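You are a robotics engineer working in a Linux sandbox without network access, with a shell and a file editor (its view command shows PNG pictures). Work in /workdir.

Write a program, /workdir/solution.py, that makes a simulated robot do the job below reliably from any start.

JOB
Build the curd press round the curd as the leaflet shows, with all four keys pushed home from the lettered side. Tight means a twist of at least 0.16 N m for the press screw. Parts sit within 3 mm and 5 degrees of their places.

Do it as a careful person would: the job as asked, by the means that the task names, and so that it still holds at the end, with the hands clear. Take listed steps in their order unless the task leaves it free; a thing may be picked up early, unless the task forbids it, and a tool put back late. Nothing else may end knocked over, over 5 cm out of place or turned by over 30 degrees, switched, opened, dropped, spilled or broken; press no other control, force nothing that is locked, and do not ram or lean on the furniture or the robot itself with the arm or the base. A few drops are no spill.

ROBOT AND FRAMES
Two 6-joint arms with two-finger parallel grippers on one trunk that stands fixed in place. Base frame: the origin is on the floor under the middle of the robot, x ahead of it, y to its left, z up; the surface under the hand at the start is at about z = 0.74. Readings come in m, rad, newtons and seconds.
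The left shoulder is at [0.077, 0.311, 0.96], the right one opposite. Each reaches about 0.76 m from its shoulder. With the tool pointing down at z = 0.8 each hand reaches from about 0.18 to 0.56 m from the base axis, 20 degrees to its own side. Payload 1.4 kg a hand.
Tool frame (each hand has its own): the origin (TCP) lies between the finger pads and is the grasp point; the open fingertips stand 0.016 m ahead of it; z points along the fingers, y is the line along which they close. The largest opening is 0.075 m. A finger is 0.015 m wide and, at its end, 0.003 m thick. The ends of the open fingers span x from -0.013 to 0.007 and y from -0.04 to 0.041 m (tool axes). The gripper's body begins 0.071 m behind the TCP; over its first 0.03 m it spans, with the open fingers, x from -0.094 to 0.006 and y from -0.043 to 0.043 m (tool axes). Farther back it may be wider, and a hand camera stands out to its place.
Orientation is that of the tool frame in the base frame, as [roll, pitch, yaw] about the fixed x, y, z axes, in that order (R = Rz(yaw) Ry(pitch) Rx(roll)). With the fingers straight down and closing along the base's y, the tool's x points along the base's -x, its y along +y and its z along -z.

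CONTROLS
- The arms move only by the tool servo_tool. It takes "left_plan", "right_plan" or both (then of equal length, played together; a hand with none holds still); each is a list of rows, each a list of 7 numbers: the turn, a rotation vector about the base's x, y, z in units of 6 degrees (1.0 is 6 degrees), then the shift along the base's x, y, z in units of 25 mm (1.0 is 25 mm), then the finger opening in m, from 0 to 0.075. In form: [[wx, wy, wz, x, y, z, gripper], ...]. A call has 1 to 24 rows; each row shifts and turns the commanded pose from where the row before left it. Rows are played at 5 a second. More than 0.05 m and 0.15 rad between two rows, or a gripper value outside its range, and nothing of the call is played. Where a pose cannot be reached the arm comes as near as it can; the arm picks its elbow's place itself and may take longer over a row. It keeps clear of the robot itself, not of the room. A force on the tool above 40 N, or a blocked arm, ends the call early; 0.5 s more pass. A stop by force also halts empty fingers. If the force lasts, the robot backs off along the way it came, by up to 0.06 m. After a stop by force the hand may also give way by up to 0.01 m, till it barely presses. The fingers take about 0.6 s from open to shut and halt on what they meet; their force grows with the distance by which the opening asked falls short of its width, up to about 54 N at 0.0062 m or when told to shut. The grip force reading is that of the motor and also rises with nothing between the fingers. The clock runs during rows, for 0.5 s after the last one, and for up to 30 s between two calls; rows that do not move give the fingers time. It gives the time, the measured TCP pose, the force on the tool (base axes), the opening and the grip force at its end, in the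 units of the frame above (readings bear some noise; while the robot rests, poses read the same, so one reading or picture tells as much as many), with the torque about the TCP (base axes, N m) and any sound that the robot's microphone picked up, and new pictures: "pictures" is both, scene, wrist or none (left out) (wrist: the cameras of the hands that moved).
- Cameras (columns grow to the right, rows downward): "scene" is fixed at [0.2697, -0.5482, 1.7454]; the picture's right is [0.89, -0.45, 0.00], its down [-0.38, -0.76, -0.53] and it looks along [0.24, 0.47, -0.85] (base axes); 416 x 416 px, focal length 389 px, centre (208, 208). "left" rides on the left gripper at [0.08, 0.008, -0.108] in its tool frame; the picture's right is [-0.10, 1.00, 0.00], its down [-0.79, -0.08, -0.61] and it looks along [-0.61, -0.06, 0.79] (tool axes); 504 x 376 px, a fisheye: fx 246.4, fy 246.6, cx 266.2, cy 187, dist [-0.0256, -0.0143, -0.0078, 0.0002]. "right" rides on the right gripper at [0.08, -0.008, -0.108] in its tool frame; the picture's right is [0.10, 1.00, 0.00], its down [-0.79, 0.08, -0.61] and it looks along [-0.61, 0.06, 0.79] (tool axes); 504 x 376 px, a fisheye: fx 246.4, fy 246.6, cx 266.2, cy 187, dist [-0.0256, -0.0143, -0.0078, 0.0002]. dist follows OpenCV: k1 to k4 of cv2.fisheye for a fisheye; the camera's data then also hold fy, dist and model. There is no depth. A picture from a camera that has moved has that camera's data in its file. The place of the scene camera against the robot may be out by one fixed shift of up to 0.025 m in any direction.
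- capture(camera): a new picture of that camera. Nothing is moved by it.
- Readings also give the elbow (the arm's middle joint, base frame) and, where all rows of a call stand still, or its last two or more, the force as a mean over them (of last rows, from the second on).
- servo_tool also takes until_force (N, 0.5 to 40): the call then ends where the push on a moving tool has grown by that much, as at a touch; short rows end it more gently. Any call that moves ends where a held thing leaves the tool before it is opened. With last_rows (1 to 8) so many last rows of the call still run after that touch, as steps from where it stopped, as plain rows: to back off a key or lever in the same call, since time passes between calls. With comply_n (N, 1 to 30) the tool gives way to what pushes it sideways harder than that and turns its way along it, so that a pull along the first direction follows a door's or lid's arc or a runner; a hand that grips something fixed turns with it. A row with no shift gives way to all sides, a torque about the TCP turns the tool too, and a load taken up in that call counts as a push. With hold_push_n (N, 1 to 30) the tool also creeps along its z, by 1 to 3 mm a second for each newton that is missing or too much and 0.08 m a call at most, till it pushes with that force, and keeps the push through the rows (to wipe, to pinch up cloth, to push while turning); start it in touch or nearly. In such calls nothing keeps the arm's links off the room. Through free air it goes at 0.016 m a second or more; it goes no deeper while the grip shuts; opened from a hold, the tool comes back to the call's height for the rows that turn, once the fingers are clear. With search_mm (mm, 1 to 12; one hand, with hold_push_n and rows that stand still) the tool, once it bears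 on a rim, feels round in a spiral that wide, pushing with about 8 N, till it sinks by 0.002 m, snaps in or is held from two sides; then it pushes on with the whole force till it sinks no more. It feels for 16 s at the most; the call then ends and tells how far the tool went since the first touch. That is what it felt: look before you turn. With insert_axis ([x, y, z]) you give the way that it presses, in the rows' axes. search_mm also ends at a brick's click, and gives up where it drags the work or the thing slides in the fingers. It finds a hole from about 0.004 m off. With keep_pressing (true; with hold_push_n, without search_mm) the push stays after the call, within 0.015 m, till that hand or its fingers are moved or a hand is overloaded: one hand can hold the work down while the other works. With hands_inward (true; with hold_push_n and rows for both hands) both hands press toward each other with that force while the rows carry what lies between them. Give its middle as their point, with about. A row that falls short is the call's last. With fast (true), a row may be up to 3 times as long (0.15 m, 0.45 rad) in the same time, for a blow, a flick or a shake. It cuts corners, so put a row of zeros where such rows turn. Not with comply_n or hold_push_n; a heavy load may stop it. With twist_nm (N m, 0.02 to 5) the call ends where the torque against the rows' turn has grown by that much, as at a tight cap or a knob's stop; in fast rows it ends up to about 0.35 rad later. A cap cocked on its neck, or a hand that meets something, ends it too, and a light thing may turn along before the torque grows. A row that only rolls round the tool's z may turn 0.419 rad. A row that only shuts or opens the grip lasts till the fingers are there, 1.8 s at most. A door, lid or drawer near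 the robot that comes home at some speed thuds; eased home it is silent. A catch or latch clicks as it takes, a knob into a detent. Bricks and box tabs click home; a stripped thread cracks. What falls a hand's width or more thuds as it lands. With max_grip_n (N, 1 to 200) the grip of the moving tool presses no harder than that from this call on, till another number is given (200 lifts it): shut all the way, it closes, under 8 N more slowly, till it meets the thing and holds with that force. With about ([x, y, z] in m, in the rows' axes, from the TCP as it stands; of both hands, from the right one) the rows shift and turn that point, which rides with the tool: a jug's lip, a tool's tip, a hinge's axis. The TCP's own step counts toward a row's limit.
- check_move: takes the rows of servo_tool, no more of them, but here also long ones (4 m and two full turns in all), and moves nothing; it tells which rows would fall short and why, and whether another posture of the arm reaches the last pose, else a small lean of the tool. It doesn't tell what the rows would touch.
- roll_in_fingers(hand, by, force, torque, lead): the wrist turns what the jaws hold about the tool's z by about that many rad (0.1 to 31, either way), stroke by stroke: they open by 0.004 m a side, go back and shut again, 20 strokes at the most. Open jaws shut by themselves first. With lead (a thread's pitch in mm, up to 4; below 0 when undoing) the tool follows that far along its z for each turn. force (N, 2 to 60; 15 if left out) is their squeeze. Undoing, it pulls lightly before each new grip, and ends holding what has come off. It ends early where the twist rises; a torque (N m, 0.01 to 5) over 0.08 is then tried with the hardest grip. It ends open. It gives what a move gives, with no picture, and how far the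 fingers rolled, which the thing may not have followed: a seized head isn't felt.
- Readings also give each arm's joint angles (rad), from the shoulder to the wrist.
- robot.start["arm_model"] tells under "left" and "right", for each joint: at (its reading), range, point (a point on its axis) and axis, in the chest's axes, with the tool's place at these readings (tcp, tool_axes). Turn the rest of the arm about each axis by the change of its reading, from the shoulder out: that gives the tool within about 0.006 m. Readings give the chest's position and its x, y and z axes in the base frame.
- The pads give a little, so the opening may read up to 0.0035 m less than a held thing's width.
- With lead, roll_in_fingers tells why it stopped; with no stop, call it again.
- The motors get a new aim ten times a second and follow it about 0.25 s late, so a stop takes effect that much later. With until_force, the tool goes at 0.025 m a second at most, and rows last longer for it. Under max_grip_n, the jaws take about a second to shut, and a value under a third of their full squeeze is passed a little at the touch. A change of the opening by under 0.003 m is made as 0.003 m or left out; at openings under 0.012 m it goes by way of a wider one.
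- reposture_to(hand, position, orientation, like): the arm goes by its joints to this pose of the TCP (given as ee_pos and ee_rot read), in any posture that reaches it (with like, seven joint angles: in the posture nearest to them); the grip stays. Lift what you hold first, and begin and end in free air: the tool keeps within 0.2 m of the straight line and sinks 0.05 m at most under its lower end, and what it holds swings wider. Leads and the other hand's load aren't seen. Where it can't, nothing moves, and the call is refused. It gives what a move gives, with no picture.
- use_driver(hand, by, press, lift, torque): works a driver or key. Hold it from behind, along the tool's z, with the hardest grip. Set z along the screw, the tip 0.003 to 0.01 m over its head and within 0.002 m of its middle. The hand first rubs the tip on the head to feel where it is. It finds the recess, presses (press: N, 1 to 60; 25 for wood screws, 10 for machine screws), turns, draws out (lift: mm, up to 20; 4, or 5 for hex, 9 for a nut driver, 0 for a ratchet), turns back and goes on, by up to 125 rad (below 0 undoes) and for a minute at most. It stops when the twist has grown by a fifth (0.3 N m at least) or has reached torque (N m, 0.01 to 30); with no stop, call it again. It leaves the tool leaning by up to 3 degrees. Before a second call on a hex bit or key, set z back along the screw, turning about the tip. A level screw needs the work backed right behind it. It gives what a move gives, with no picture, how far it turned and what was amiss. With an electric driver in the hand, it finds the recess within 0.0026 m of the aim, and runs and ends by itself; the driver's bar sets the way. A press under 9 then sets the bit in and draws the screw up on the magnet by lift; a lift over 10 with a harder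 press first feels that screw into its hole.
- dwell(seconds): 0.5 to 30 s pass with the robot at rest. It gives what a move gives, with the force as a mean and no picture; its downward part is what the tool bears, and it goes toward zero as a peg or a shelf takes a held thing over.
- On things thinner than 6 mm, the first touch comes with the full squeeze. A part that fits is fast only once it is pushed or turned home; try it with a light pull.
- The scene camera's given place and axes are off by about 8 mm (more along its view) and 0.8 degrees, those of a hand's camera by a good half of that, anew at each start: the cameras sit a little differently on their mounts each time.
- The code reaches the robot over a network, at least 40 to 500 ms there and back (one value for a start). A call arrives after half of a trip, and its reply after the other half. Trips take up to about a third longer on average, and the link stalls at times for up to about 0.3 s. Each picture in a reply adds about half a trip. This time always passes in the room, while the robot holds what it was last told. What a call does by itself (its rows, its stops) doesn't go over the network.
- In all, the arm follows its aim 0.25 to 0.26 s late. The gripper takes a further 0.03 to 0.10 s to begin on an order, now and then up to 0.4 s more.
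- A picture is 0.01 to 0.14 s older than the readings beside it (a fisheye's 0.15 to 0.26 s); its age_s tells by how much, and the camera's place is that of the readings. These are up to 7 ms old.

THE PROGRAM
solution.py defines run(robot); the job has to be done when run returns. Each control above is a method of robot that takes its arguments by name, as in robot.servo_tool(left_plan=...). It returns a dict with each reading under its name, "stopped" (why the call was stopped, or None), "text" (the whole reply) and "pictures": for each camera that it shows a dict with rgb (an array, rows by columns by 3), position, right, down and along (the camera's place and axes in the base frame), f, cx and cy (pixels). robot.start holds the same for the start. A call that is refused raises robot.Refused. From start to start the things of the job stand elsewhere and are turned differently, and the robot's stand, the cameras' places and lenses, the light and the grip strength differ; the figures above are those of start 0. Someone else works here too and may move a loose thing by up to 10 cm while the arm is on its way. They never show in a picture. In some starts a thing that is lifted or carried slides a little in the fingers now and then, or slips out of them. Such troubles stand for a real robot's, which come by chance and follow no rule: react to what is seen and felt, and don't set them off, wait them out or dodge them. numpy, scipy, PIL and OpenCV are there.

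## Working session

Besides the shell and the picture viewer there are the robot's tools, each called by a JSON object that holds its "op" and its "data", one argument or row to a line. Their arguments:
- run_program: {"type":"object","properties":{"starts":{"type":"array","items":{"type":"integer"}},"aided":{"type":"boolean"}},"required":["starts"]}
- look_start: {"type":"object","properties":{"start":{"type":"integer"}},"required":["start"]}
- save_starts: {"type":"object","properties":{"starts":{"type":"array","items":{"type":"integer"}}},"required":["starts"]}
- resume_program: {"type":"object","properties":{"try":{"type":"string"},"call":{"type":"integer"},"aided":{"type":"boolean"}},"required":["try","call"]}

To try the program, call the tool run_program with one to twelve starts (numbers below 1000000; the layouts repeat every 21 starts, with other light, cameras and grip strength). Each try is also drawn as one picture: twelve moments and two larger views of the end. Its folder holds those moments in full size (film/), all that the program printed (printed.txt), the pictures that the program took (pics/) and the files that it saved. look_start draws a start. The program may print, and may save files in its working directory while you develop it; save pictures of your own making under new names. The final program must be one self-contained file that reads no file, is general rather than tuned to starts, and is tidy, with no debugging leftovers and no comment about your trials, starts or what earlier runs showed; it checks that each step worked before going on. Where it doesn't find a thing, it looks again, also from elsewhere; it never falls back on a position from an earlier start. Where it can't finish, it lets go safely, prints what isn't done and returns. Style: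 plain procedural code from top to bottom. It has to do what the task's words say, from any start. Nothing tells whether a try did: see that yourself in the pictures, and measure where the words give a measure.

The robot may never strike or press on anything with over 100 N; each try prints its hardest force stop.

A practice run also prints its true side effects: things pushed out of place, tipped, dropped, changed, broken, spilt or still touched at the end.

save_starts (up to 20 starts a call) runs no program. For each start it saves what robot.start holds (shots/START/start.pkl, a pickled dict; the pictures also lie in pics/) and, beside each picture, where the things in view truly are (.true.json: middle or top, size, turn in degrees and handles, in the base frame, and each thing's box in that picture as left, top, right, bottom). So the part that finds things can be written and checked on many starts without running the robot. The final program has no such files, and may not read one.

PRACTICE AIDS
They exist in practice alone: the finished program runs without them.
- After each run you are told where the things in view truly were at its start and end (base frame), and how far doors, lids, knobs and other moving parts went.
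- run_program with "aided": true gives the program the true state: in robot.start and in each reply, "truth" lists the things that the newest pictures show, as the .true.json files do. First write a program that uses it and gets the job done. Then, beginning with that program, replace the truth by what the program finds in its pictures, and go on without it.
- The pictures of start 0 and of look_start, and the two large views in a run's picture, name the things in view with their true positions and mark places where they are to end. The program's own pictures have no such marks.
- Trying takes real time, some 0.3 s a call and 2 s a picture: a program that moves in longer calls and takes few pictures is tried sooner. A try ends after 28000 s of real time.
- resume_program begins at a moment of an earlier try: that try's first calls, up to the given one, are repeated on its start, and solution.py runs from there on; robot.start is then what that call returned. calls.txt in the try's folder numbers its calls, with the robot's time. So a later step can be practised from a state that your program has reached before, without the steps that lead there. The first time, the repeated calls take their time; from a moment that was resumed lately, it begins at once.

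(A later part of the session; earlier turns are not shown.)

```bash
cd /workdir && cut -c1-220 runs/014_start0/log.txt | sed -n 171,420p | grep -v "move [lr] at" 
```

```text
 126  264.8 look l base 0.89/842/8 d1.8,0.2 | plate 0.72/121/5 d0.4,0.1 | curd 0.73/314/7 d0.7,0.3
 126  264.8    in hand [ 3.1  1.7 29.4] [2.2 0.  0.9]
 127  264.8 look r base 0.81/1096/2 d0.2,0.0 | plate 0.50/221/1 d0.1,0.0 | curd 0.81/274/6 d0.6,0.1
 128  269.2 bear 1 foot [0.6 0.5 2. ] rot [ 0.  -0.3 -0.2]  F [0. 0. 0.]
 129  271.3 bear 1 foot [0.5 0.6 1.9] rot [ 0.  -0.3 -0.2]  F [0. 0. 0.]
 130  274.9 bear 5 foot [-0.6  1.2 -0.8] rot [-0.2  0.1  0.1]  F [ 0.  0. -2.]
 131  276.8 bear 1 foot [ 1.  -0.6  0.9] rot [-0.4 -0.3 -0.1]  F [ 0.   0.  -0.5]
 132  278.4 bear 1 foot [ 2.6 -0.6  1.5] rot [-0.6 -0.6  0. ]  F [0. 0. 0.]
 133  278.4 look l base 0.90/891/2 d0.3,0.1 | plate 0.70/132/3 d0.3,0.1 | curd 0.70/322/5 d0.8,1.5
 133  278.4    in hand [ 3.5  1.9 28.4] [2.2 1.5 0.9]
 134  278.4 look r base 0.81/1100/4 d0.4,0.0 | plate 0.53/201/2 d0.2,0.0 | curd 0.71/268/16 d2.0,4.1
 134  278.4 fits False foot [ 3.2 -0.5  0.4] rot [-2.9 -2.5 -0.2]
 135  282.9 PRINT Trying again: the curd did not go home
 135  282.9 plan curd left -0.5 direct pt [ 1.33 -3.33 20.1 ] lean 6 skew 0 seat [423.02  -2.87 793.21]
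 135  282.9 CHECKPOINT put
 139  292.4 look l base 0.89/781/1 d0.4,0.1 | plate 0.78/125/21 d1.0,0.1 | curd! 0.71/309/48 d0.0,0.0
 139  292.4    in hand [ 2.8  1.8 30. ] [ 4.5 -1.9  1. ]
 140  292.4 look r base 0.87/1218/2 d0.6,0.1 | plate 0.56/235/3 d0.4,0.0 | curd 0.71/155/16 d1.9,1.4
 142  296.8 look l base 0.89/884/1 d0.4,0.0 | plate 0.82/126/19 d0.7,0.1 | curd 0.74/320/22 d1.2,1.9
 142  296.8    in hand [ 3.5  1.9 28.6] [3.1 0.4 0.2]
 143  296.8 look r base 0.86/1216/3 d0.5,0.1 | plate! 0.42/191/2 d0.0,0.0 | curd 0.77/154/8 d0.8,0.3
 144  301.5 bear 1 foot [-0.7  0.4  0.8] rot [-0.   0.1 -0.1]  F [0. 0. 0.]
 145  303.4 bear 1 foot [-0.1 -0.1  0.5] rot [-0.   0.1 -0.1]  F [ 0.   0.  -0.5]
 146  305.0 bear 1 foot [ 0.1 -0.4  1.3] rot [-0.3  0.1 -0.1]  F [0. 0. 0.]
 147  305.0 look l base 0.90/945/6 d1.8,0.2 | plate 0.82/136/24 d1.0,0.0 | curd 0.68/326/8 d1.0,2.2
 147  305.0    in hand [ 4.1  2.4 27.6] [2.8 2.5 0.4]
 148  305.0 look r base 0.87/1217/3 d0.5,0.1 | plate! 0.43/123/4 d0.0,0.0 | curd 0.61/94/9 d0.9,0.4
 148  305.0 fits False foot [-0.6 -1.7  1.3] rot [ 0.1  2.  -0.5]
 149  309.1 PRINT Trying again: the curd did not go home
 149  309.1 plan curd left -0.0 direct pt [ 1.47 -3.2  18.29] lean 8 skew 0 seat [422.69  -2.71 793.25]
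 149  309.1 CHECKPOINT put
 152  312.9 look l base 0.89/699/7 d1.0,0.2 | plate 0.82/141/15 d0.7,0.1 | curd 0.74/320/25 d0.8,1.6
 152  312.9    in hand [ 3.3  2.4 28.9] [2.2 0.7 0.4]
 153  312.9 look r base 0.87/1215/14 d1.6,0.2 | plate 0.55/237/10 d0.6,0.0 | curd 0.65/158/13 d1.2,0.2
 158  322.2 look l base 0.88/866/10 d1.3,0.2 | plate 0.83/129/24 d0.7,0.0 | curd 0.73/323/4 d0.3,0.7
 158  322.2    in hand [ 3.7  2.5 28.2] [2.1 1.4 0.4]
 159  322.2 look r base 0.86/1208/4 d0.4,0.1 | plate! 0.38/189/5 d0.0,0.0 | curd 0.75/157/7 d0.5,0.3
 164  331.1 look l base 0.90/814/8 d1.3,0.2 | plate 0.85/129/13 d0.5,0.0 | curd 0.75/319/15 d0.6,1.0
 164  331.1    in hand [ 3.3  2.6 28.8] [1.9 0.2 0.3]
 165  331.1 look r base 0.86/1204/4 d0.3,0.0 | plate! 0.42/183/5 d0.0,0.0 | curd 0.77/158/7 d0.5,0.1
 166  335.7 bear 1 foot [-0.1  0.5  1.8] rot [-0.1 -0.2  0.2]  F [0. 0. 0.]
 167  337.8 bear 1 foot [-0.2  0.6  1.7] rot [-0.1 -0.2  0.2]  F [0. 0. 0.]
 168  341.5 bear 5 foot [-0.9  1.5 -1. ] rot [-0.1  0.1  0.1]  F [ 0.  0. -2.]
 169  343.3 bear 1 foot [0.1 1.8 0.2] rot [-0.4  0.1  0.1]  F [ 0.   0.  -0.5]
 170  345.0 bear 1 foot [-0.   2.3 -0.2] rot [-0.7  0.1  0.2]  F [0. 0. 0.]
 171  345.0 look l base 0.90/995/4 d0.9,0.1 | plate 0.78/133/16 d0.7,0.0 | curd 0.70/238/1 d0.3,0.2
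 171  345.0    in hand [ 3.3  2.7 28.5] [1.6 0.1 0.2]
 172  345.0 look r base 0.87/1212/3 d0.5,0.1 | plate! 0.37/121/4 d0.0,0.0 | curd 0.56/77/5 d0.8,0.1
 172  345.0 fits True foot [-0.2  1.9  0.1] rot [-0.5  0.   0.2]
 173  348.4 fingers l 63.0 -> 63.2 F 0.0 moved [-0.   0.2  0.1]
 175  350.7 look l base 0.86/1060/7 d1.9,0.2 | plate 0.81/103/7 d0.5,0.0 | curd 0.87/298/9 d2.9,1.0
 176  350.7 look r base 0.87/1202/2 d0.3,0.0 | plate! 0.40/85/5 d0.0,0.0 | curd 0.69/128/3 d0.4,0.5
 176  350.7 fits True foot [-0.7 -0.8  0.1] rot [-0.4 -0.7  0.2]
 176  350.7 ===== 4 side board
 176  350.7 CHECKPOINT install
 176  350.7 plan side board left -0.18 direct pt [ 0.  0. 72.] lean 12 skew 0 seat [412.89 -38.59 773.18]
 178  357.5 look l side b 0.76/511/1 d0.6,0.2
 180  360.2 look l side b 0.73/569/6 d1.3,0.3
 183  366.0 fingers l 0.0 -> 13.3 F 53.2 moved [ 0.1 -0.  -0. ]
 185  367.8 look l side b 0.81/618/1 d0.8,0.5
 185  367.8    in hand [14.3 -0.2 80.9] [ 0.3 -0.4 -0.2]
 185  367.8 plan side board left -0.01 direct pt [-0.25 -0.2  72.35] lean 12 skew 0 seat [412.94 -38.67 773.17]
 185  367.8 CHECKPOINT put
 188  377.4 look l base 0.90/687/0 d0.2,0.1 | curd 0.84/179/5 d0.7,0.4 | plate 0.89/88/8 d0.6,0.1 | side b 0.75/507/2 d0.3,0.4
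 188  377.4    in hand [14.7 -0.1 80.8] [ 0.2 -0.1 -0.1]
 189  377.4 look r base 0.74/1030/2 d0.9,0.2 | curd! 0.00/0/0 d0.0,0.0 | plate! 0.31/30/3 d0.0,0.0 | side b 0.86/592/5 d0.9,0.2
 193  384.8 look l base 0.89/612/10 d1.5,0.1 | curd 0.89/265/1 d0.0,0.2 | plate 0.85/102/7 d0.4,0.0 | side b 0.81/624/0 d0.1,0.0
 193  384.8    in hand [15.   0.1 80.2] [ 0.1  0.  -0.1]
 194  384.8 look r base 0.79/862/2 d0.2,0.1 | curd! 0.00/0/0 d0.0,0.0 | plate! 0.00/0/0 d0.0,0.0 | side b 0.82/585/4 d0.3,0.2
 195  388.9 bear 1 foot [ 2.5 -1.5 13.5] rot [-4. -2. -0.] toe [ 2.6 -1.6 10.6] F [ 0.  0. -1.]
 196  391.3 bear 1 foot [-14.5   5.7  13.6] rot [-3.3  0.5 -0.5] toe [-14.4   6.3  13.8] F [-3.   3.  -1.3]
 197  393.0 bear 1 foot [-16.4   2.   14.9] rot [-3.8  0.6 -0.6]  F [0. 0. 0.]
 198  393.0 look l base 0.90/613/0 d0.2,0.0 | curd 0.84/163/32 d1.2,0.1 | plate 0.88/86/10 d0.5,0.0 | side b 0.75/543/1 d0.3,0.2
 198  393.0    in hand [15.2 -0.1 80.3] [ 0.2  0.3 -0.1]
 199  393.0 look r base 0.81/868/3 d0.3,0.0 | curd! 0.00/0/0 d0.0,0.0 | plate! 0.00/0/0 d0.0,0.0 | side b 0.82/548/10 d0.6,0.4
 199  393.0 fits False foot [-16.    1.7  15. ] rot [-3.6  0.8 -0.5]
 200  396.9 PRINT Trying again: the side board did not go home
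 200  396.9 plan side board left -0.06 direct pt [ 0.01 -0.22 71.65] lean 12 skew 0 seat [412.57 -38.36 773.18]
 200  396.9 CHECKPOINT put
 204  405.8 look l base 0.87/623/4 d0.9,0.1 | curd 0.88/271/20 d0.8,0.2 | plate 0.81/99/2 d0.2,0.0 | side b 0.81/624/1 d0.1,0.1
 204  405.8    in hand [15.4  0.2 79.9] [ 0.1  0.4 -0.1]
 205  405.8 look r base 0.74/1037/2 d0.4,0.1 | curd! 0.00/0/0 d0.0,0.0 | plate! 0.40/6/0 d0.0,0.0 | side b 0.86/606/3 d0.4,0.1
 210  414.4 look l base 0.86/632/2 d0.6,0.1 | curd 0.87/270/14 d0.6,0.1 | plate 0.80/111/3 d0.2,0.0 | side b 0.84/627/0 d0.0,0.0
 210  414.4    in hand [15.5  0.2 79.8] [ 0.1  0.4 -0.1]
 211  414.4 look r base 0.79/881/2 d0.2,0.0 | curd! 0.00/0/0 d0.0,0.0 | plate! 0.00/0/0 d0.0,0.0 | side b 0.84/594/5 d0.3,0.1
 213  417.9 look l base 0.78/715/13 d1.4,0.2 | curd 0.88/268/5 d0.3,0.1 | plate 0.79/112/4 d0.2,0.0 | side b 0.83/626/1 d0.1,0.1
 213  417.9    in hand [15.4  0.2 79.8] [ 0.   0.4 -0.1]
 214  417.9 look r base 0.80/877/2 d0.1,0.0 | curd! 0.00/0/0 d0.0,0.0 | plate! 0.00/0/0 d0.0,0.0 | side b 0.84/591/5 d0.3,0.1
 216  421.5 look l base 0.79/708/7 d0.9,0.1 | curd 0.87/270/4 d0.3,0.1 | plate 0.76/116/4 d0.2,0.0 | side b 0.84/626/0 d0.1,0.1
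 216  421.5    in hand [15.4  0.3 79.7] [ 0.   0.4 -0.1]
 217  421.5 look r base 0.80/875/3 d0.1,0.0 | curd! 0.00/0/0 d0.0,0.0 | plate! 0.00/0/0 d0.0,0.0 | side b 0.84/592/3 d0.2,0.1
 218  425.5 bear 1 foot [1.  0.2 8.4] rot [-3.4 -1.7 -0.2] toe [1.1 0.4 6. ] F [ 0. -0. -1.]
 219  427.9 bear 1 foot [-2.4  4.8  8.3] rot [-3.3 -1.5 -0.1] toe [-2.4  4.8  6. ] F [-3.   3.  -1.3]
 220  429.6 bear 1 foot [ 0.2  0.4 10.7] rot [-3.8 -2.2 -0. ]  F [0. 0. 0.]
 221  429.6 look l base 0.90/540/1 d0.3,0.0 | curd 0.89/250/5 d0.4,0.1 | plate 0.90/94/6 d0.3,0.0 | side b 0.84/486/0 d0.4,0.2
 221  429.6    in hand [16.   0.2 79.7] [ 0.1  0.7 -0. ]
 222  429.6 look r base 0.71/840/1 d0.3,0.0 | curd! 0.00/0/0 d0.0,0.0 | plate! 0.00/0/0 d0.0,0.0 | side b 0.81/457/4 d0.4,0.4
 222  429.6 fits False foot [ 0.2  0.3 10.7] rot [-4.  -2.3  0.1]
 223  433.5 PRINT Trying again: the side board did not go home
 223  433.5 plan side board left -0.06 direct pt [ 0.33 -0.34 71.49] lean 12 skew 0 seat [412.62 -38.33 773.18]
 223  433.5 CHECKPOINT put
 227  442.4 look l base 0.86/545/9 d1.7,0.3 | curd 0.88/275/5 d0.4,0.0 | plate 0.47/187/3 d0.2,0.0 | side b 0.78/623/1 d0.3,0.2
 227  442.4    in hand [15.3  0.2 79.8] [ 0.1  0.2 -0.2]
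 228  442.4 look r base 0.74/1024/4 d0.6,0.1 | curd! 0.00/0/0 d0.0,0.0 | plate! 0.00/0/0 d0.0,0.0 | side b 0.86/606/2 d0.6,0.1
 230  446.1 look l base 0.79/708/2 d0.4,0.1 | curd 0.88/268/4 d0.3,0.1 | plate 0.76/114/2 d0.1,0.0 | side b 0.84/623/0 d0.1,0.1
 230  446.1    in hand [15.2  0.2 79.8] [ 0.1  0.1 -0.1]
 231  446.1 look r base 0.80/875/3 d0.2,0.0 | curd! 0.00/0/0 d0.0,0.0 | plate! 0.00/0/0 d0.0,0.0 | side b 0.84/593/2 d0.2,0.1
 232  450.4 bear 1 foot [ 2.8  0.2 10.5] rot [-3.6 -1.7  0. ] toe [2.8 0.2 8. ] F [ 0. -0. -1.]
 233  452.9 bear 1 foot [-4.1  3.4  9.9] rot [-3.6 -1.5 -0.1] toe [-4.1  3.4  7.6] F [-3.   3.  -1.3]
 234  454.6 bear 1 foot [-1.6 -0.4 10.2] rot [-4.1 -2.  -0. ]  F [0. 0. 0.]
 235  454.6 look l base 0.88/540/4 d1.2,0.1 | curd 0.87/195/3 d0.3,0.1 | plate 0.89/94/8 d0.4,0.0 | side b 0.81/478/0 d0.3,0.1
 235  454.6    in hand [15.4  0.2 79.9] [ 0.1  0.3 -0.1]
 236  454.6 look r base 0.72/833/2 d0.3,0.0 | curd! 0.00/0/0 d0.0,0.0 | plate! 0.00/0/0 d0.0,0.0 | side b 0.85/445/4 d0.6,0.3
 236  454.6 fits False foot [-0.1  0.5 10.1] rot [-4.2 -2.3  0.2]
 237  458.5 PRINT Trying again: the side board did not go home
 237  458.5 plan side board left -0.04 direct pt [ 0.07 -0.36 71.7 ] lean 12 skew 0 seat [412.46 -38.47 773.18]
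 237  458.5 CHECKPOINT put
 241  467.4 look l base 0.86/552/8 d2.1,0.3 | curd 0.89/275/3 d0.3,0.0 | plate 0.50/205/18 d0.6,0.2 | side b 0.77/624/0 d0.2,0.2
 241  467.4    in hand [14.8  0.1 80.1] [ 0.2 -0.1 -0.2]
 242  467.4 look r base 0.74/1031/2 d0.4,0.1 | curd! 0.00/0/0 d0.0,0.0 | plate! 0.00/0/0 d0.0,0.0 | side b 0.85/609/1 d0.3,0.1
 244  471.4 look l base 0.79/712/1 d0.4,0.1 | curd 0.86/272/4 d0.3,0.1 | plate 0.74/119/2 d0.2,0.0 | side b 0.83/624/0 d0.0,0.0
 244  471.4    in hand [14.9  0.2 79.9] [ 0.1 -0.1 -0.1]
 245  471.4 look r base 0.80/872/1 d0.3,0.0 | curd! 0.00/0/0 d0.0,0.0 | plate! 0.00/0/0 d0.0,0.0 | side b 0.84/591/3 d0.3,0.1
 246  475.4 bear 1 foot [1.4 0.3 9.3] rot [-3.4 -1.5  0.1] toe [1.4 0.2 7. ] F [ 0. -0. -1.]
 247  477.9 bear 1 foot [-3.7  3.2  8.1] rot [-3.3 -1.2 -0. ] toe [-3.7  3.1  6.3] F [-3.   3.  -1.3]
 248  479.6 bear 1 foot [-1.3 -0.2 10.7] rot [-3.7 -1.6  0. ]  F [0. 0. 0.]
 249  479.6 look l base 0.90/534/4 d1.0,0.1 | curd 0.87/218/1 d0.2,0.1 | plate 0.88/93/5 d0.3,0.0 | side b 0.84/473/1 d0.3,0.3
 249  479.6    in hand [14.7  0.2 80.1] [ 0.1 -0.3 -0. ]
 250  479.6 look r base 0.72/834/1 d0.2,0.0 | curd! 0.00/0/0 d0.0,0.0 | plate! 0.00/0/0 d0.0,0.0 | side b 0.83/468/6 d0.5,0.3
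 250  479.6 fits False foot [ 0.   0.9 10.7] rot [-3.7 -2.1  0.2]
 251  483.6 PRINT Trying again: the side board did not go home
 251  483.6 PRINT The press is not finished: the side board could not be put in its place
```

```bash
cd /workdir && for s in 1 4; do echo "--- $s"; cut -c1-220 runs/014_start$s/log.txt | sed -n 7,60p | grep -v "^  File\|^    \|Traceback"; done; echo; echo --- 2; cut -c1-200 runs/014_start2/log.txt | grep -v "move [lr] at\|in hand\|CHECK" | awk '$1>=30' | grep -v "look" | head -120
```

```text
--- 1
  12   15.7 find base True 0.71 [501.  82. 765.]
  12   15.7 find left tray True 0.52 [476. 385. 745.]
  12   15.7 find curd True 0.61 [343. 389. 770.]
  12   15.7 find plate True 0.69 [466. 472. 755.]
  12   15.7 find follower True 0.65 [422. 271. 766.]
  12   15.7 find pad False 0.0 False
  12   15.7 find right tray True 0.46 [ 469. -254.  745.]
  12   15.7 find beam True 0.74 [ 575. -279.  760.]
  12   15.7 find screw True 0.49 [ 392. -355.  759.]
  13   48.6 move l at [447. 161. 816.] len 253 err [2.  0.5 1.6] w 75.0
  14   48.6 look l base 0.84/1717/5 d0.9,0.4
  14   48.6 LETTERED yaw 44
  14   48.6 ===== 1 base
  14   48.6 CHECKPOINT install
  14   48.6 plan base left -0.01 direct pt [ 0.  0. -4.] lean 6 skew 0 seat [420.   0. 785.]
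  15   54.0 move l at [497.  77. 837.] len 101 err [-0.4 -0.4  0.7] w 69.0
  16   54.0 look l base 0.80/1626/7 d0.6,0.5
  17   56.5 move l at [499.  80. 807.] len 23 err [-1.2  0.9 -2. ] w 69.0
  18   56.5 look l base 0.82/1703/17 d2.1,0.2
  19   58.7 move l at [500.  81. 792.] len 16 err [-1.  -0.1  0.4] w 69.0
  20   60.2 move l at [501.  83. 791.] len 1 err [ 0.5  1.6 -0.4] w 69.0
  21   61.7 move l at [501.  80. 791.] len 2 err [-0.1 -0.5  0.2] w 69.0
  22   63.3 fingers l 0.0 -> 60.2 F 59.0 moved [ 0.2 -0.5 -0.4]
  23   65.4 STOPPED stopped in row 6 (left hand): the held thing left the tool; the commanded pose is now the measured one
  23   65.4 move l at [518.  70. 870.] len 25 err [16.8 -9.5 54.4] w 0.0
  23   65.4 PRINT Trying again: the left arm was stopped: stopped in row 6 (left hand): the held thing left the tool; the commanded pose is now the measured one
  23   65.4 plan base left -0.0 direct pt [-0.64  0.   -4.2 ] lean 10 skew 0 seat [420.   0. 785.]
  23   65.4 CHECKPOINT put
  24   68.6 move r at [ 292. -451. 1000.] len 326 err [ 1.7 -1.2 -0.4] w 75.0
  25   72.2 move l at [430. -12. 859.] len 135 err [ 11.2 -12.7  48.1] w 0.0
  25   72.2 PRINT Trying again: the left arm is held up
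  25   72.2 plan base left -0.0 direct pt [-0.64  0.   -4.2 ] lean 11 skew 0 seat [420.   0. 785.]
  25   72.2 CHECKPOINT put
  26   74.2 move l at [428. -11. 855.] len 51 err [ 10.  -11.5  44.7] w 0.0
  26   74.2 PRINT Trying again: the left arm is held up
  26   74.2 plan base left -0.0 direct pt [-0.64  0.   -4.2 ] lean 11 skew 0 seat [420.   0. 785.]
  26   74.2 CHECKPOINT put
  27   76.3 move l at [428. -11. 856.] len 47 err [  9.8 -11.5  44.9] w 0.0
  27   76.3 PRINT Trying again: the left arm is held up
  27   76.3 PRINT The press is not finished: the base could not be put in its place
  28   81.4 move l at [ 290.  450. 1022.] len 502 err [-0.4 -0.1 22.1] w 0.0
--- 4
  12   16.3 find base True 0.75 [513. -23. 765.]
  12   16.3 find left tray True 0.52 [502. 285. 745.]
  12   16.3 find curd True 0.55 [365. 361. 769.]
  12   16.3 find plate True 0.72 [467. 374. 756.]
  12   16.3 find follower True 0.59 [491. 213. 766.]
  12   16.3 find pad True 0.7 [396. 167. 760.]
  12   16.3 find right tray True 0.61 [ 493. -338.  745.]
  12   16.3 find beam True 0.78 [ 602. -342.  761.]
  12   16.3 find screw True 0.57 [ 386. -416.  757.]
  13   49.7 move r at [ 292. -451. 1001.] len 326 err [ 1.5 -1.2  1.1] w 74.9
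  14   53.5 move l at [415. -47. 812.] len 435 err [ 0.7 -0.4  2.5] w 74.9
  15   53.5 look l base! 0.35/1711/22 d0.0,0.0
  15   53.5 PRINT The press is not finished: the base is not where it was
  16   58.4 move l at [ 291.  452. 1000.] len 545 err [1.  2.  0.4] w 74.9
  17   60.0 move r at [ 291. -451. 1001.] len 2 err [ 1.4 -0.5  1.2] w 74.9

--- 2
  32   79.2 bear 1 foot [-0.8 -0.2  0.3] rot [ 0.1  0.3 -0.2]  F [0. 0. 0.]
  33   80.8 bear 1 foot [-0.4 -0.6  0.1] rot [-0.   0.3 -0.1]  F [ 0.  0. -1.]
  34   82.3 bear 1 foot [1.8 0.1 2.5] rot [ 0.2  0.  -0.1]  F [0. 0. 0.]
  34   82.3 fits True foot [1.8 0.1 2.5] rot [ 0.2  0.  -0.1]
  35   83.4 fingers r 69.4 -> 69.1 F 0.1 moved [ 4.6  5.1 13.4]
  37   85.4 fits True foot [ 1.3  1.  -0.2] rot [-0.1  0.1  0. ]
  37   85.4 ===== 2 plate
  37   85.4 plan plate left -0.27 direct pt [ 0.   0.  10.5] lean 6 skew 0 seat [421.39 -23.95 781.83]
  40   91.8 PRINT Trying again: the plate is not where it was
  42   95.2 find plate True 0.71 [449. 299. 756.]
  42   95.2 plan plate left -0.21 direct pt [ 0.   0.  10.5] lean 6 skew 0 seat [421.22 -23.08 781.88]
  50  109.9 fingers l 0.0 -> 56.1 F 53.3 moved [-0.9 -1.1  0.3]
  52  111.5 plan plate left -0.0 direct pt [-0.14  0.05 10.89] lean 6 skew 0 seat [421.2  -23.06 781.87]
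  61  131.4 bear 1 foot [2.1 0.3 2.2] rot [ 0.3 -3.1 -0.2] toe [ 2.2  0.5 -0.2] F [ 0. -0. -1.]
  62  133.7 bear 1 foot [-2.8 -0.2  2.1] rot [-0.  -2.7 -0.2] toe [-2.7 -0.1 -0. ] F [-3.5 -0.  -1.3]
  63  136.9 bear 2 foot [0.9 2.3 0.5] rot [ 0.3  0.1 -0. ]  F [ 0.  -0.  -2.5]
  64  138.6 bear 1 foot [ 0.   1.8 -0.7] rot [ 0.3 -0.  -0.1]  F [ 0. -0. -3.]
  65  140.0 bear 1 foot [0.6 2.6 0.4] rot [ 0.3 -0.  -0.1]  F [0. 0. 0.]
  67  140.0 fits True foot [-0.   0.6 -0.1] rot [ 0.3 -0.1 -0.3]
  68  142.5 fingers l 66.0 -> 66.0 F 0.2 moved [0.2 0.1 0.4]
  71  144.6 fits True foot [-0.1  0.4 -0.3] rot [-0.   0.2 -0.5]
  71  144.6 ===== 3 curd
  71  144.6 plan curd left -0.02 direct pt [ 0.  0. 20.] lean 17 skew 0 seat [421.05 -23.07 792.93]
  80  161.3 fingers l 0.0 -> 49.3 F 2.2 moved [-1.2 -0.1 -0.3]
  82  163.4 plan curd left -0.0 direct pt [-0.74  0.   20.82] lean 9 skew 0 seat [421.12 -23.09 792.93]
  99  188.4 bear 1 foot [ 0.3 -0.3  0.5] rot [0.1 0.  0. ]  F [0. 0. 0.]
 100  190.0 bear 1 foot [ 0.8  0.  -0.1] rot [ 0.1  0.  -0. ]  F [ 0.  -0.  -0.5]
 101  191.5 bear 1 foot [0.4 0.4 0. ] rot [ 0.1  0.1 -0.1]  F [0. 0. 0.]
 103  191.5 fits True foot [-0.4  0.1  0. ] rot [0.1 1.7 0.5]
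 104  194.2 fingers l 63.0 -> 63.2 F 0.0 moved [ 0.4 -0.2  0.4]
 107  196.2 fits False foot [-0.3 -2.7  0. ] rot [ 0.2 -0.1  1.7]
 107  196.2 PRINT Trying again: the curd has not stayed in its place
 107  196.2 plan curd right -0.0 direct pt [ 0.  0. 20.] lean 0 skew 0 seat [421.1  -23.27 793.02]
 117  216.3 fingers r 0.0 -> 48.0 F 4.6 moved [0.6 1.4 1.2]
 119  218.0 plan curd right -0.0 direct pt [ 1.58  1.47 21.78] lean 1 skew 0 seat [421.14 -23.27 792.98]
 129  234.0 bear 1 foot [-1.3  0.6  0.6] rot [-0.1 -0.   0.1]  F [0. 0. 0.]
 130  235.7 bear 1 foot [-1.3  1.7  0.6] rot [ 0.1 -0.1  0.2]  F [ 0.  -0.  -0.5]
 131  237.1 bear 1 foot [-3.5  4.1  2.2] rot [ 0.4 -0.1  0.3]  F [0. 0. 0.]
 133  237.1 fits False foot [-0.7  3.7  1.7] rot [ 1.7 -1.6  0.5]
 134  240.4 PRINT Trying again: the curd did not go home
 134  240.4 plan curd right -0.5 staging pt [ 0.9   3.05 22.59] lean 5 skew 0 seat [ 467.67 -181.17  740.  ]
 141  255.0 bear 1 foot [0.8 0.9 1.3] rot [-0.1 -0.2  0.2]  F [0. 0. 0.]
 142  256.6 bear 1 foot [0.5 1.7 1.4] rot [-0.  -0.2  0. ]  F [ 0.   0.  -0.5]
 143  258.1 bear 1 foot [1.6 2.8 2.4] rot [ 0.  -0.4  0. ]  F [0. 0. 0.]
 143  258.1 fits True foot [1.6 2.8 2.4] rot [ 0.  -0.4  0. ]
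 144  259.2 fingers r 63.0 -> 63.2 F 0.0 moved [2.2 0.2 4.6]
 146  261.3 fits True foot [0.6 4.1 0. ] rot [ 0.1 -0.3 -1.4]
 146  261.3 plan curd right -0.0 direct pt [ 0.  0. 20.] lean 0 skew 0 seat [421.27 -23.75 793.03]
 155  275.2 fingers r 0.0 -> 49.0 F 2.7 moved [1.2 0.1 2.5]
 157  276.9 plan curd right -0.12 direct pt [ 0.08  0.53 23.41] lean 1 skew 0 seat [421.25 -23.74 793.1 ]
 168  298.1 bear 1 foot [ 0.3 -1.1 -0.4] rot [ 0.1  0.1 -0.1]  F [0. 0. 0.]
 169  299.8 bear 1 foot [ 1.2 -1.4 -0.4] rot [-0.1  0.  -0.1]  F [ 0.  -0.  -0.5]
 170  301.2 bear 1 foot [ 1.9 -1.9  0.5] rot [ 0.2  0.2 -0.2]  F [0. 0. 0.]
 172  301.2 fits True foot [ 0.7 -0.9 -2.1] rot [-1.4 -1.2  0.2]
 173  304.3 fingers r 63.0 -> 62.9 F 0.0 moved [-0.2  0.3  1.3]
 176  306.4 fits True foot [ 0.6 -0.2 -0.7] rot [-2.4 -1.4 -0.8]
 176  306.4 ===== 4 side board
 176  306.4 plan side board left -0.27 direct pt [ 0.  0. 72.] lean 12 skew 0 seat [412.05 -59.93 773.  ]
 184  322.0 fingers l 0.0 -> 13.3 F 53.8 moved [-0.4  0.1 -0.2]
 186  323.6 plan side board left -0.04 direct pt [-0.59  0.32 71.79] lean 12 skew 0 seat [412.06 -60.01 772.98]
 195  345.3 bear 1 foot [ 3.5 -0.7 13.5] rot [-4.1 -1.9  0.1] toe [ 3.6 -0.8 10.6] F [ 0.  0. -1.]
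 196  347.5 bear 1 foot [-8.7  6.8 12.7] rot [-3.1 -0.4 -0.4] toe [-8.6  7.3 11.8] F [-3.   3.  -1.3]
 197  349.0 bear 1 foot [-6.9  4.2 16.3] rot [-4.  -0.8 -0.2]  F [0. 0. 0.]
 199  349.0 fits False foot [-7.9  2.2 16.2] rot [-4.1 -0.8 -0.2]
 200  352.9 PRINT Trying again: the side board did not go home
 200  352.9 plan side board left -0.11 direct pt [-0.33  0.42 71.21] lean 12 skew 0 seat [411.96 -59.61 772.94]
 209  364.0 bear 1 foot [ 4.2 -1.2 13.8] rot [-3.9 -2.2 -0. ] toe [ 4.2 -1.3 10.6] F [ 0.  0. -1.]
 210  366.4 bear 1 foot [-4.5  4.7 14.3] rot [-3.1 -1.5 -0.3] toe [-4.5  5.  12.1] F [-3.   3.  -1.3]
 211  367.9 bear 1 foot [-1.4  1.3 15.7] rot [-3.7 -2.  -0.3]  F [0. 0. 0.]
 213  367.9 fits False foot [-1.2  2.  15.6] rot [-3.8 -2.  -0.1]
 214  371.4 PRINT Trying again: the side board did not go home
 214  371.4 plan side board left -0.12 direct pt [-0.2   0.41 70.97] lean 12 skew 0 seat [411.71 -59.69 772.93]
 223  386.5 bear 1 foot [ 3.4  0.3 10.5] rot [-3.5 -2.1  0.2] toe [ 3.4 -0.1  7.5] F [ 0.  0. -1.]
 224  388.7 bear 1 foot [-2.7  3.7  9.4] rot [-3.4 -1.5 -0.1] toe [-2.6  3.8  7.1] F [-3.   3.  -1.3]
 225  390.2 bear 1 foot [-0.7 -0.6 10.2] rot [-4.  -2.1 -0.1]  F [0. 0. 0.]
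 227  390.2 fits False foot [-3.9 -0.6 11.5] rot [-4.9 -0.4 -0.5]
 228  393.8 PRINT Trying again: the side board did not go home
 228  393.8 plan side board left -0.4 direct pt [ 1.07  0.36 69.42] lean 14 skew 0 seat [411.66 -59.79 772.93]
 239  411.2 bear 1 foot [ 3.3 -0.3 10.7] rot [-3.7 -1.9 -0. ] toe [ 3.4 -0.3  8. ] F [ 0.  0. -1.]
 240  413.5 bear 1 foot [-2.7  3.5 10.7] rot [-3.3 -1.6 -0.1] toe [-2.7  3.5  8.4] F [-3.   3.  -1.3]
 241  414.9 bear 1 foot [-0.8 -0.1 10.4] rot [-3.9 -1.9 -0.2]  F [0. 0. 0.]
 243  414.9 fits False foot [-3.8 -0.5 11.5] rot [-4.6 -0.2 -0.6]
 244  418.2 PRINT Trying again: the side board did not go home
 244  418.2 PRINT The press is not finished: the side board could not be put in its place
```

```bash
cd /workdir && for s in 5; do echo "--- $s"; cut -c1-200 runs/014_start$s/log.txt | grep -v "move [lr] at\|CHECK\|^  File\|^    [a-z~^]\|Traceback" | awk '$1>=36' | grep -v "look\|in hand" | head -150; done
```

```text
--- 5
  36   83.6 fits True foot [ 1.2 -0.8 -0.2] rot [-0.1  0.   0. ]
  36   83.6 ===== 10 upright
  36   83.6 plan upright right -0.21 direct pt [  0.   0. 100.] lean 23 skew 0 seat [517.78 -51.6  752.71]
  42   93.6 fingers r 0.0 -> 25.2 F 50.3 moved [-0.6 -0.2 -0.3]
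  44   95.3 plan upright right -0.18 direct pt [ -0.93   0.07 100.89] lean 23 skew 0 seat [517.74 -51.53 752.71]
  62  124.3 bear 1 foot [ 2.5  3.3 33.5] rot [ 7.  -6.9 -0. ] toe [ 2.7  3.5 30.3] F [ 0. -0. -1.]
  63  126.5 bear 1 foot [-0.4 -2.4 31. ] rot [ 6.5 -6.9 -0. ] toe [-0.2 -2.3 27.9] F [-2.5 -2.5 -1.3]
  64  129.8 bear 2 foot [-1.9 -1.2 17.2] rot [-0.3  0.6  0.2]  F [ 0.  -0.  -2.5]
  65  131.6 bear 1 foot [-0.8 -0.7  0.3] rot [-0.3  0.2 -0.2]  F [0. 0. 0.]
  66  133.2 bear 1 foot [-1.7 -0.7 -0.7] rot [-0.4  0.2  0.3]  F [ 0. -0. -3.]
  67  134.7 bear 1 foot [-0.9 -1.   1.3] rot [-0.4 -0.1 -0. ]  F [0. 0. 0.]
  69  134.7 fits True foot [1.7 0.2 1.1] rot [-0.1 -1.2  0.4]
  70  137.5 fingers r 35.0 -> 35.2 F 0.1 moved [2.6 0.4 3. ]
  73  139.5 fits True foot [1.6 0.6 0.5] rot [ 0.1 -0.4  1.3]
  73  139.5 ===== 11 upright
  73  139.5 plan upright right -0.41 direct pt [  0.   0. 100.] lean 42 skew 0 seat [325.03   0.09 752.86]
  80  155.1 fingers r 0.0 -> 25.2 F 49.9 moved [1.7 0.1 0.9]
  82  156.7 plan upright right -0.12 direct pt [-0.39 -0.01 99.79] lean 41 skew 0 seat [325.05   0.11 752.84]
  91  174.9 bear 1 foot [ 2.3  2.8 33.6] rot [ 7.1 -6.7  0. ] toe [ 2.5  3.  30.5] F [ 0. -0. -1.]
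  92  177.1 bear 1 foot [-2.1 -1.9 30.5] rot [ 6.5 -6.3  0.2] toe [-1.9 -1.8 27.6] F [-2.5 -2.5 -1.3]
  93  180.3 bear 2 foot [-0.8 -2.1 17.6] rot [-0.3  0.5 -0.2]  F [ 0.  -0.  -2.5]
  94  182.1 bear 1 foot [-0.4 -1.8  0.6] rot [-0.4  0.1  0. ]  F [0. 0. 0.]
  95  183.7 bear 1 foot [-0.8 -1.8 -0.2] rot [-0.4  0.2  0. ]  F [ 0. -0. -3.]
  96  185.2 bear 1 foot [-0.6 -1.1  1.1] rot [-0.3 -0.1  0.3]  F [0. 0. 0.]
  98  185.2 fits True foot [ 1.  -0.4  0.8] rot [ 0.2 -1.2  0.7]
  99  187.8 fingers r 35.0 -> 35.2 F 0.1 moved [0.3 0.  0.6]
 102  189.8 fits True foot [0.5 0.  0.5] rot [ 0.2 -0.5  0.8]
 102  189.8 ===== 12 long key
 102  189.8 plan long key right -1.01 staging pt [  0. -11.   6.] lean 6 skew 0 seat [ 494.19 -143.    765.75]
 109  205.4 fingers r 0.0 -> 15.2 F 49.5 moved [-0.1  0.2 -0. ]
 111  207.1 plan long key right -0.51 staging pt [ -0.02 -13.6    8.53] lean 6 skew 0 seat [ 493.69 -143.05  765.87]
 129  236.1 bear 1 foot [ -2.2 -56.6  -2.9] rot [-0.4  0.6 -0.2]  F [0. 0. 0.]
 130  237.9 bear 1 foot [ -2.3 -56.4  -3.1] rot [-1.   0.9 -0.4]  F [0. 0. 0.]
 131  239.3 bear 1 foot [ -1.9 -59.   -4.1] rot [-1.1  0.8 -0.7]  F [0. 0. 0.]
 133  239.3 fits False foot [ -2.1 -58.8  -4.6] rot [-1.3  0.7 -0.8]
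 134  242.3 PRINT Trying again: the long key did not go home
 134  242.3 plan long key right -0.62 staging pt [ -0.13 -13.53   7.68] lean 7 skew 0 seat [ 494.37 -140.07  765.68]
 142  253.0 bear 1 foot [ -1.1 -57.3  -0.4] rot [-0.4  0.2 -0.5]  F [0. 0. 0.]
 143  254.8 bear 1 foot [ -0.8 -56.8  -2.7] rot [-1.2  0.2 -0.8]  F [0. 0. 0.]
 144  256.2 bear 1 foot [ -0.  -59.   -2.3] rot [-1.2  0.2 -1.1]  F [0. 0. 0.]
 146  256.2 fits False foot [ -0.1 -59.   -2.1] rot [-0.9  0.3 -0.9]
 147  259.3 PRINT Trying again: the long key did not go home
 147  259.3 plan long key right -0.82 staging pt [ -0.15 -13.55   7.69] lean 7 skew 0 seat [ 494.58 -138.93  765.04]
 162  278.6 bear 1 foot [  1.  -53.3  -0.2] rot [-0.   0.1 -0.3]  F [0. 0. 0.]
 163  280.4 bear 1 foot [  1.4 -43.7   0.2] rot [ 0.1 -0.1 -0.2]  F [0. 0. 0.]
 164  282.3 bear 1 foot [  1.2 -24.1  -0.4] rot [ 0.1 -0.2 -0.4]  F [0. 0. 0.]
 165  284.1 bear 1 foot [ 0.9 -5.  -0.4] rot [-0.  -0.1 -0.2]  F [0. 0. 0.]
 166  285.9 bear 1 foot [ 1.  -0.3  0.2] rot [-0.  -0.1 -0.2]  F [0. 0. 0.]
 167  287.4 bear 1 foot [ 2.2 -0.5 -0.3] rot [-0.1 -0.2 -0.5]  F [0. 0. 0.]
 169  287.4 fits True foot [ 1.9 -1.4 -0.8] rot [-0.2 -0.3 -0.6]
 170  290.3 fingers r 25.0 -> 25.2 F 0.1 moved [-0.2 -0.5 -0.4]
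 173  292.4 fits True foot [ 1.9 -1.7  0.2] rot [ 0.9 -0.4 -0.4]
 173  292.4 plan long key right -0.33 direct pt [  0. -15.   2.] lean 37 skew 0 seat [ 501.97 -111.1   765.76]
 179  302.6 fingers r 0.0 -> 15.2 F 50.0 moved [ 0.2 -0.1 -0.6]
 183  309.8 bear 1 foot [  0.7 -15.1  -1.5] rot [-0.6  0.2 -0.4]  F [0. 0. 0.]
 184  311.6 bear 1 foot [ 0.9 -4.2 -1.8] rot [-0.9  0.3 -0.3]  F [0. 0. 0.]
 185  313.4 bear 1 foot [ 1.  -4.  -1.8] rot [-0.9  0.3 -0.3]  F [0. 0. 0.]
 186  316.8 bear 5 foot [0.2 1.8 1.6] rot [ 0.3 -0.1  0.2]  F [-0.  2. -0.]
 187  318.5 bear 1 foot [-1.4 14.   4.4] rot [ 1.5 -1.9  1.8]  F [-0.  8. -0.]
 188  319.9 bear 1 foot [-0.5 11.2  1.8] rot [ 1.1 -1.7  1.7]  F [0. 0. 0.]
 190  319.9 fits True foot [-0.3  8.4 -1.4] rot [-0.2 -1.3  1.1]
 191  322.8 fingers r 25.0 -> 25.2 F 0.1 moved [1.5 0.7 0.9]
 194  324.9 fits True foot [ 1.1  8.3 -1.3] rot [ 0.6 -0.8  0.5]
 194  324.9 ===== 13 long key
 194  324.9 plan long key right -0.6 staging pt [  0. -11.   2.] lean 6 skew 0 seat [301.82 -89.63 766.49]
 200  337.7 fingers r 0.0 -> 15.2 F 50.0 moved [-0.5 -0.4 -1.1]
 202  339.4 plan long key right -0.5 staging pt [ -0.02 -14.01   3.88] lean 7 skew 0 seat [301.58 -89.56 767.  ]
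 219  369.3 bear 1 foot [ -1.1 -53.4  -0.7] rot [-0.   0.  -0.2]  F [0. 0. 0.]
 220  371.2 bear 1 foot [ -0.4 -44.    0.3] rot [ 0.1  0.  -0.2]  F [0. 0. 0.]
 221  373.0 bear 1 foot [ -4.  -40.4  -6.7] rot [-3.2  0.8 -0.7]  F [0. 0. 0.]
 222  374.8 bear 1 foot [ -2.5 -41.4  -4. ] rot [-2.5  0.2 -0.2]  F [0. 0. 0.]
 223  378.2 bear 5 foot [ -3.6 -39.8  -4.4] rot [-1.4  0.4 -0. ]  F [0. 2. 0.]
 224  381.7 bear 5 foot [ -4.4 -33.8  -2. ] rot [-0.6  0.6  0.1]  F [0. 4. 0.]
 225  385.2 bear 5 foot [ -4.5 -32.   -2.1] rot [-1.5  0.6  0.1]  F [0. 4. 0.]
 226  386.6 bear 1 foot [ -5.  -34.9  -4. ] rot [-2.2  0.6  0.2]  F [0. 0. 0.]
 228  386.6 fits False foot [ -4.2 -38.2  -6. ] rot [-3.2  0.4  0.1]
 229  389.7 PRINT Trying again: the long key did not go home
 229  389.7 plan long key right -0.5 staging pt [  0.1  -14.86   3.95] lean 6 skew 0 seat [300.49 -99.41 766.55]
 245  407.6 bear 1 foot [ -0.6 -52.8  -1. ] rot [-0.2  0.2  0.1]  F [0. 0. 0.]
 246  409.4 bear 1 foot [ -1.3 -43.1  -1.7] rot [-0.2  0.3  0.1]  F [0. 0. 0.]
 247  411.2 bear 1 foot [ -2.6 -38.4  -4.5] rot [-3.3  0.6 -0.6]  F [0. 0. 0.]
 248  413.2 bear 1 foot [ -1.1 -35.1  -3.1] rot [-2.   0.1 -0.2]  F [0. 0. 0.]
 249  415.0 bear 1 foot [ -2.1 -31.7  -3.1] rot [-1.3  0.1 -0.2]  F [0. 0. 0.]
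 250  416.8 bear 1 foot [ -1.4 -25.3  -3.1] rot [-1.1  0.1 -0. ]  F [0. 0. 0.]
 251  418.7 bear 1 foot [ -1.7 -18.5  -2.7] rot [-1.   0.  -0.1]  F [0. 0. 0.]
 252  420.5 bear 1 foot [ -1.8 -11.8  -2.5] rot [-1.   0.1 -0.1]  F [0. 0. 0.]
 253  422.4 bear 1 foot [-1.5 -4.5 -2.3] rot [-1. -0. -0.]  F [0. 0. 0.]
 254  424.2 bear 1 foot [-2.3 -2.4 -2.4] rot [-0.9 -0.  -0.1]  F [0. 0. 0.]
 255  427.6 bear 5 foot [-1.5  4.1  0.2] rot [ 1.  -0.3  0.4]  F [-0.  2.  0.]
 256  429.0 bear 1 foot [-1.2  4.  -0.3] rot [ 0.7 -0.3  0.4]  F [0. 0. 0.]
 258  429.0 fits False foot [-1.5  3.5 -3. ] rot [-0.2 -0.   0.5]
 259  432.8 PRINT Trying again: the long key did not go home
 259  432.8 plan long key right -0.5 staging pt [ -0.01 -14.37   3.7 ] lean 6 skew 0 seat [299.92 -93.23 766.49]
 272  448.0 bear 1 foot [ -1.9 -43.7  -4.9] rot [-2.9  0.6 -0.5]  F [0. 0. 0.]
 273  449.8 bear 1 foot [ -0.8 -44.7  -3.4] rot [-2.5  0.4 -0.5]  F [0. 0. 0.]
 274  453.2 bear 5 foot [ -2.3 -43.3  -3.4] rot [-2.1  0.2 -0.3]  F [0. 2. 0.]
 275  456.7 bear 5 foot [ -2.8 -39.3  -1.9] rot [-1.1  0.5 -0.1]  F [0. 4. 0.]
 276  460.1 bear 5 foot [ -3.9 -18.7   2.6] rot [2.2 0.7 0.9]  F [0. 4. 0.]
 277  463.5 bear 5 foot [-3.7  2.   3.7] rot [2.4 0.6 0.1]  F [0. 4. 0.]
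 278  465.0 bear 1 foot [-4.5  1.5  3. ] rot [1.9 0.6 0.1]  F [0. 0. 0.]
 280  465.0 fits False foot [-4.5  1.7 -0.2] rot [0.4 0.2 0.2]
 281  468.2 PRINT Trying again: the long key did not go home
 281  468.2 plan long key right -1.18 staging pt [  0.09 -14.16   3.59] lean 9 skew 0 seat [ 516.21 -230.48  758.  ]
 289  487.0 bear 1 foot [ 4.2 -0.7  4.6] rot [-0.4 -1.   0.3]  F [0. 0. 0.]
 290  488.8 bear 1 foot [ 4.1 -0.9  4.6] rot [-0.4 -1.   0.3]  F [0. 0. 0.]
 291  490.3 bear 1 foot [ 4.5 -1.4  5.4] rot [-0.5 -1.4  0.5]  F [0. 0. 0.]
 291  490.3 fits True foot [ 4.5 -1.4  5.4] rot [-0.5 -1.4  0.5]
 292  491.3 fingers r 25.0 -> 25.5 F 1.7 moved [-3.8 -6.  -0.4]
 293  493.4 PRINT Trying again: the right arm is held up
 293  493.4 PRINT The press is not finished: the long key could not be put in its place
         ~~~~^^^^^^^
         ~~~~~~~^^^^^^^^^^^^^^^^^
<run_path>.Trouble: the right arm is held up
```

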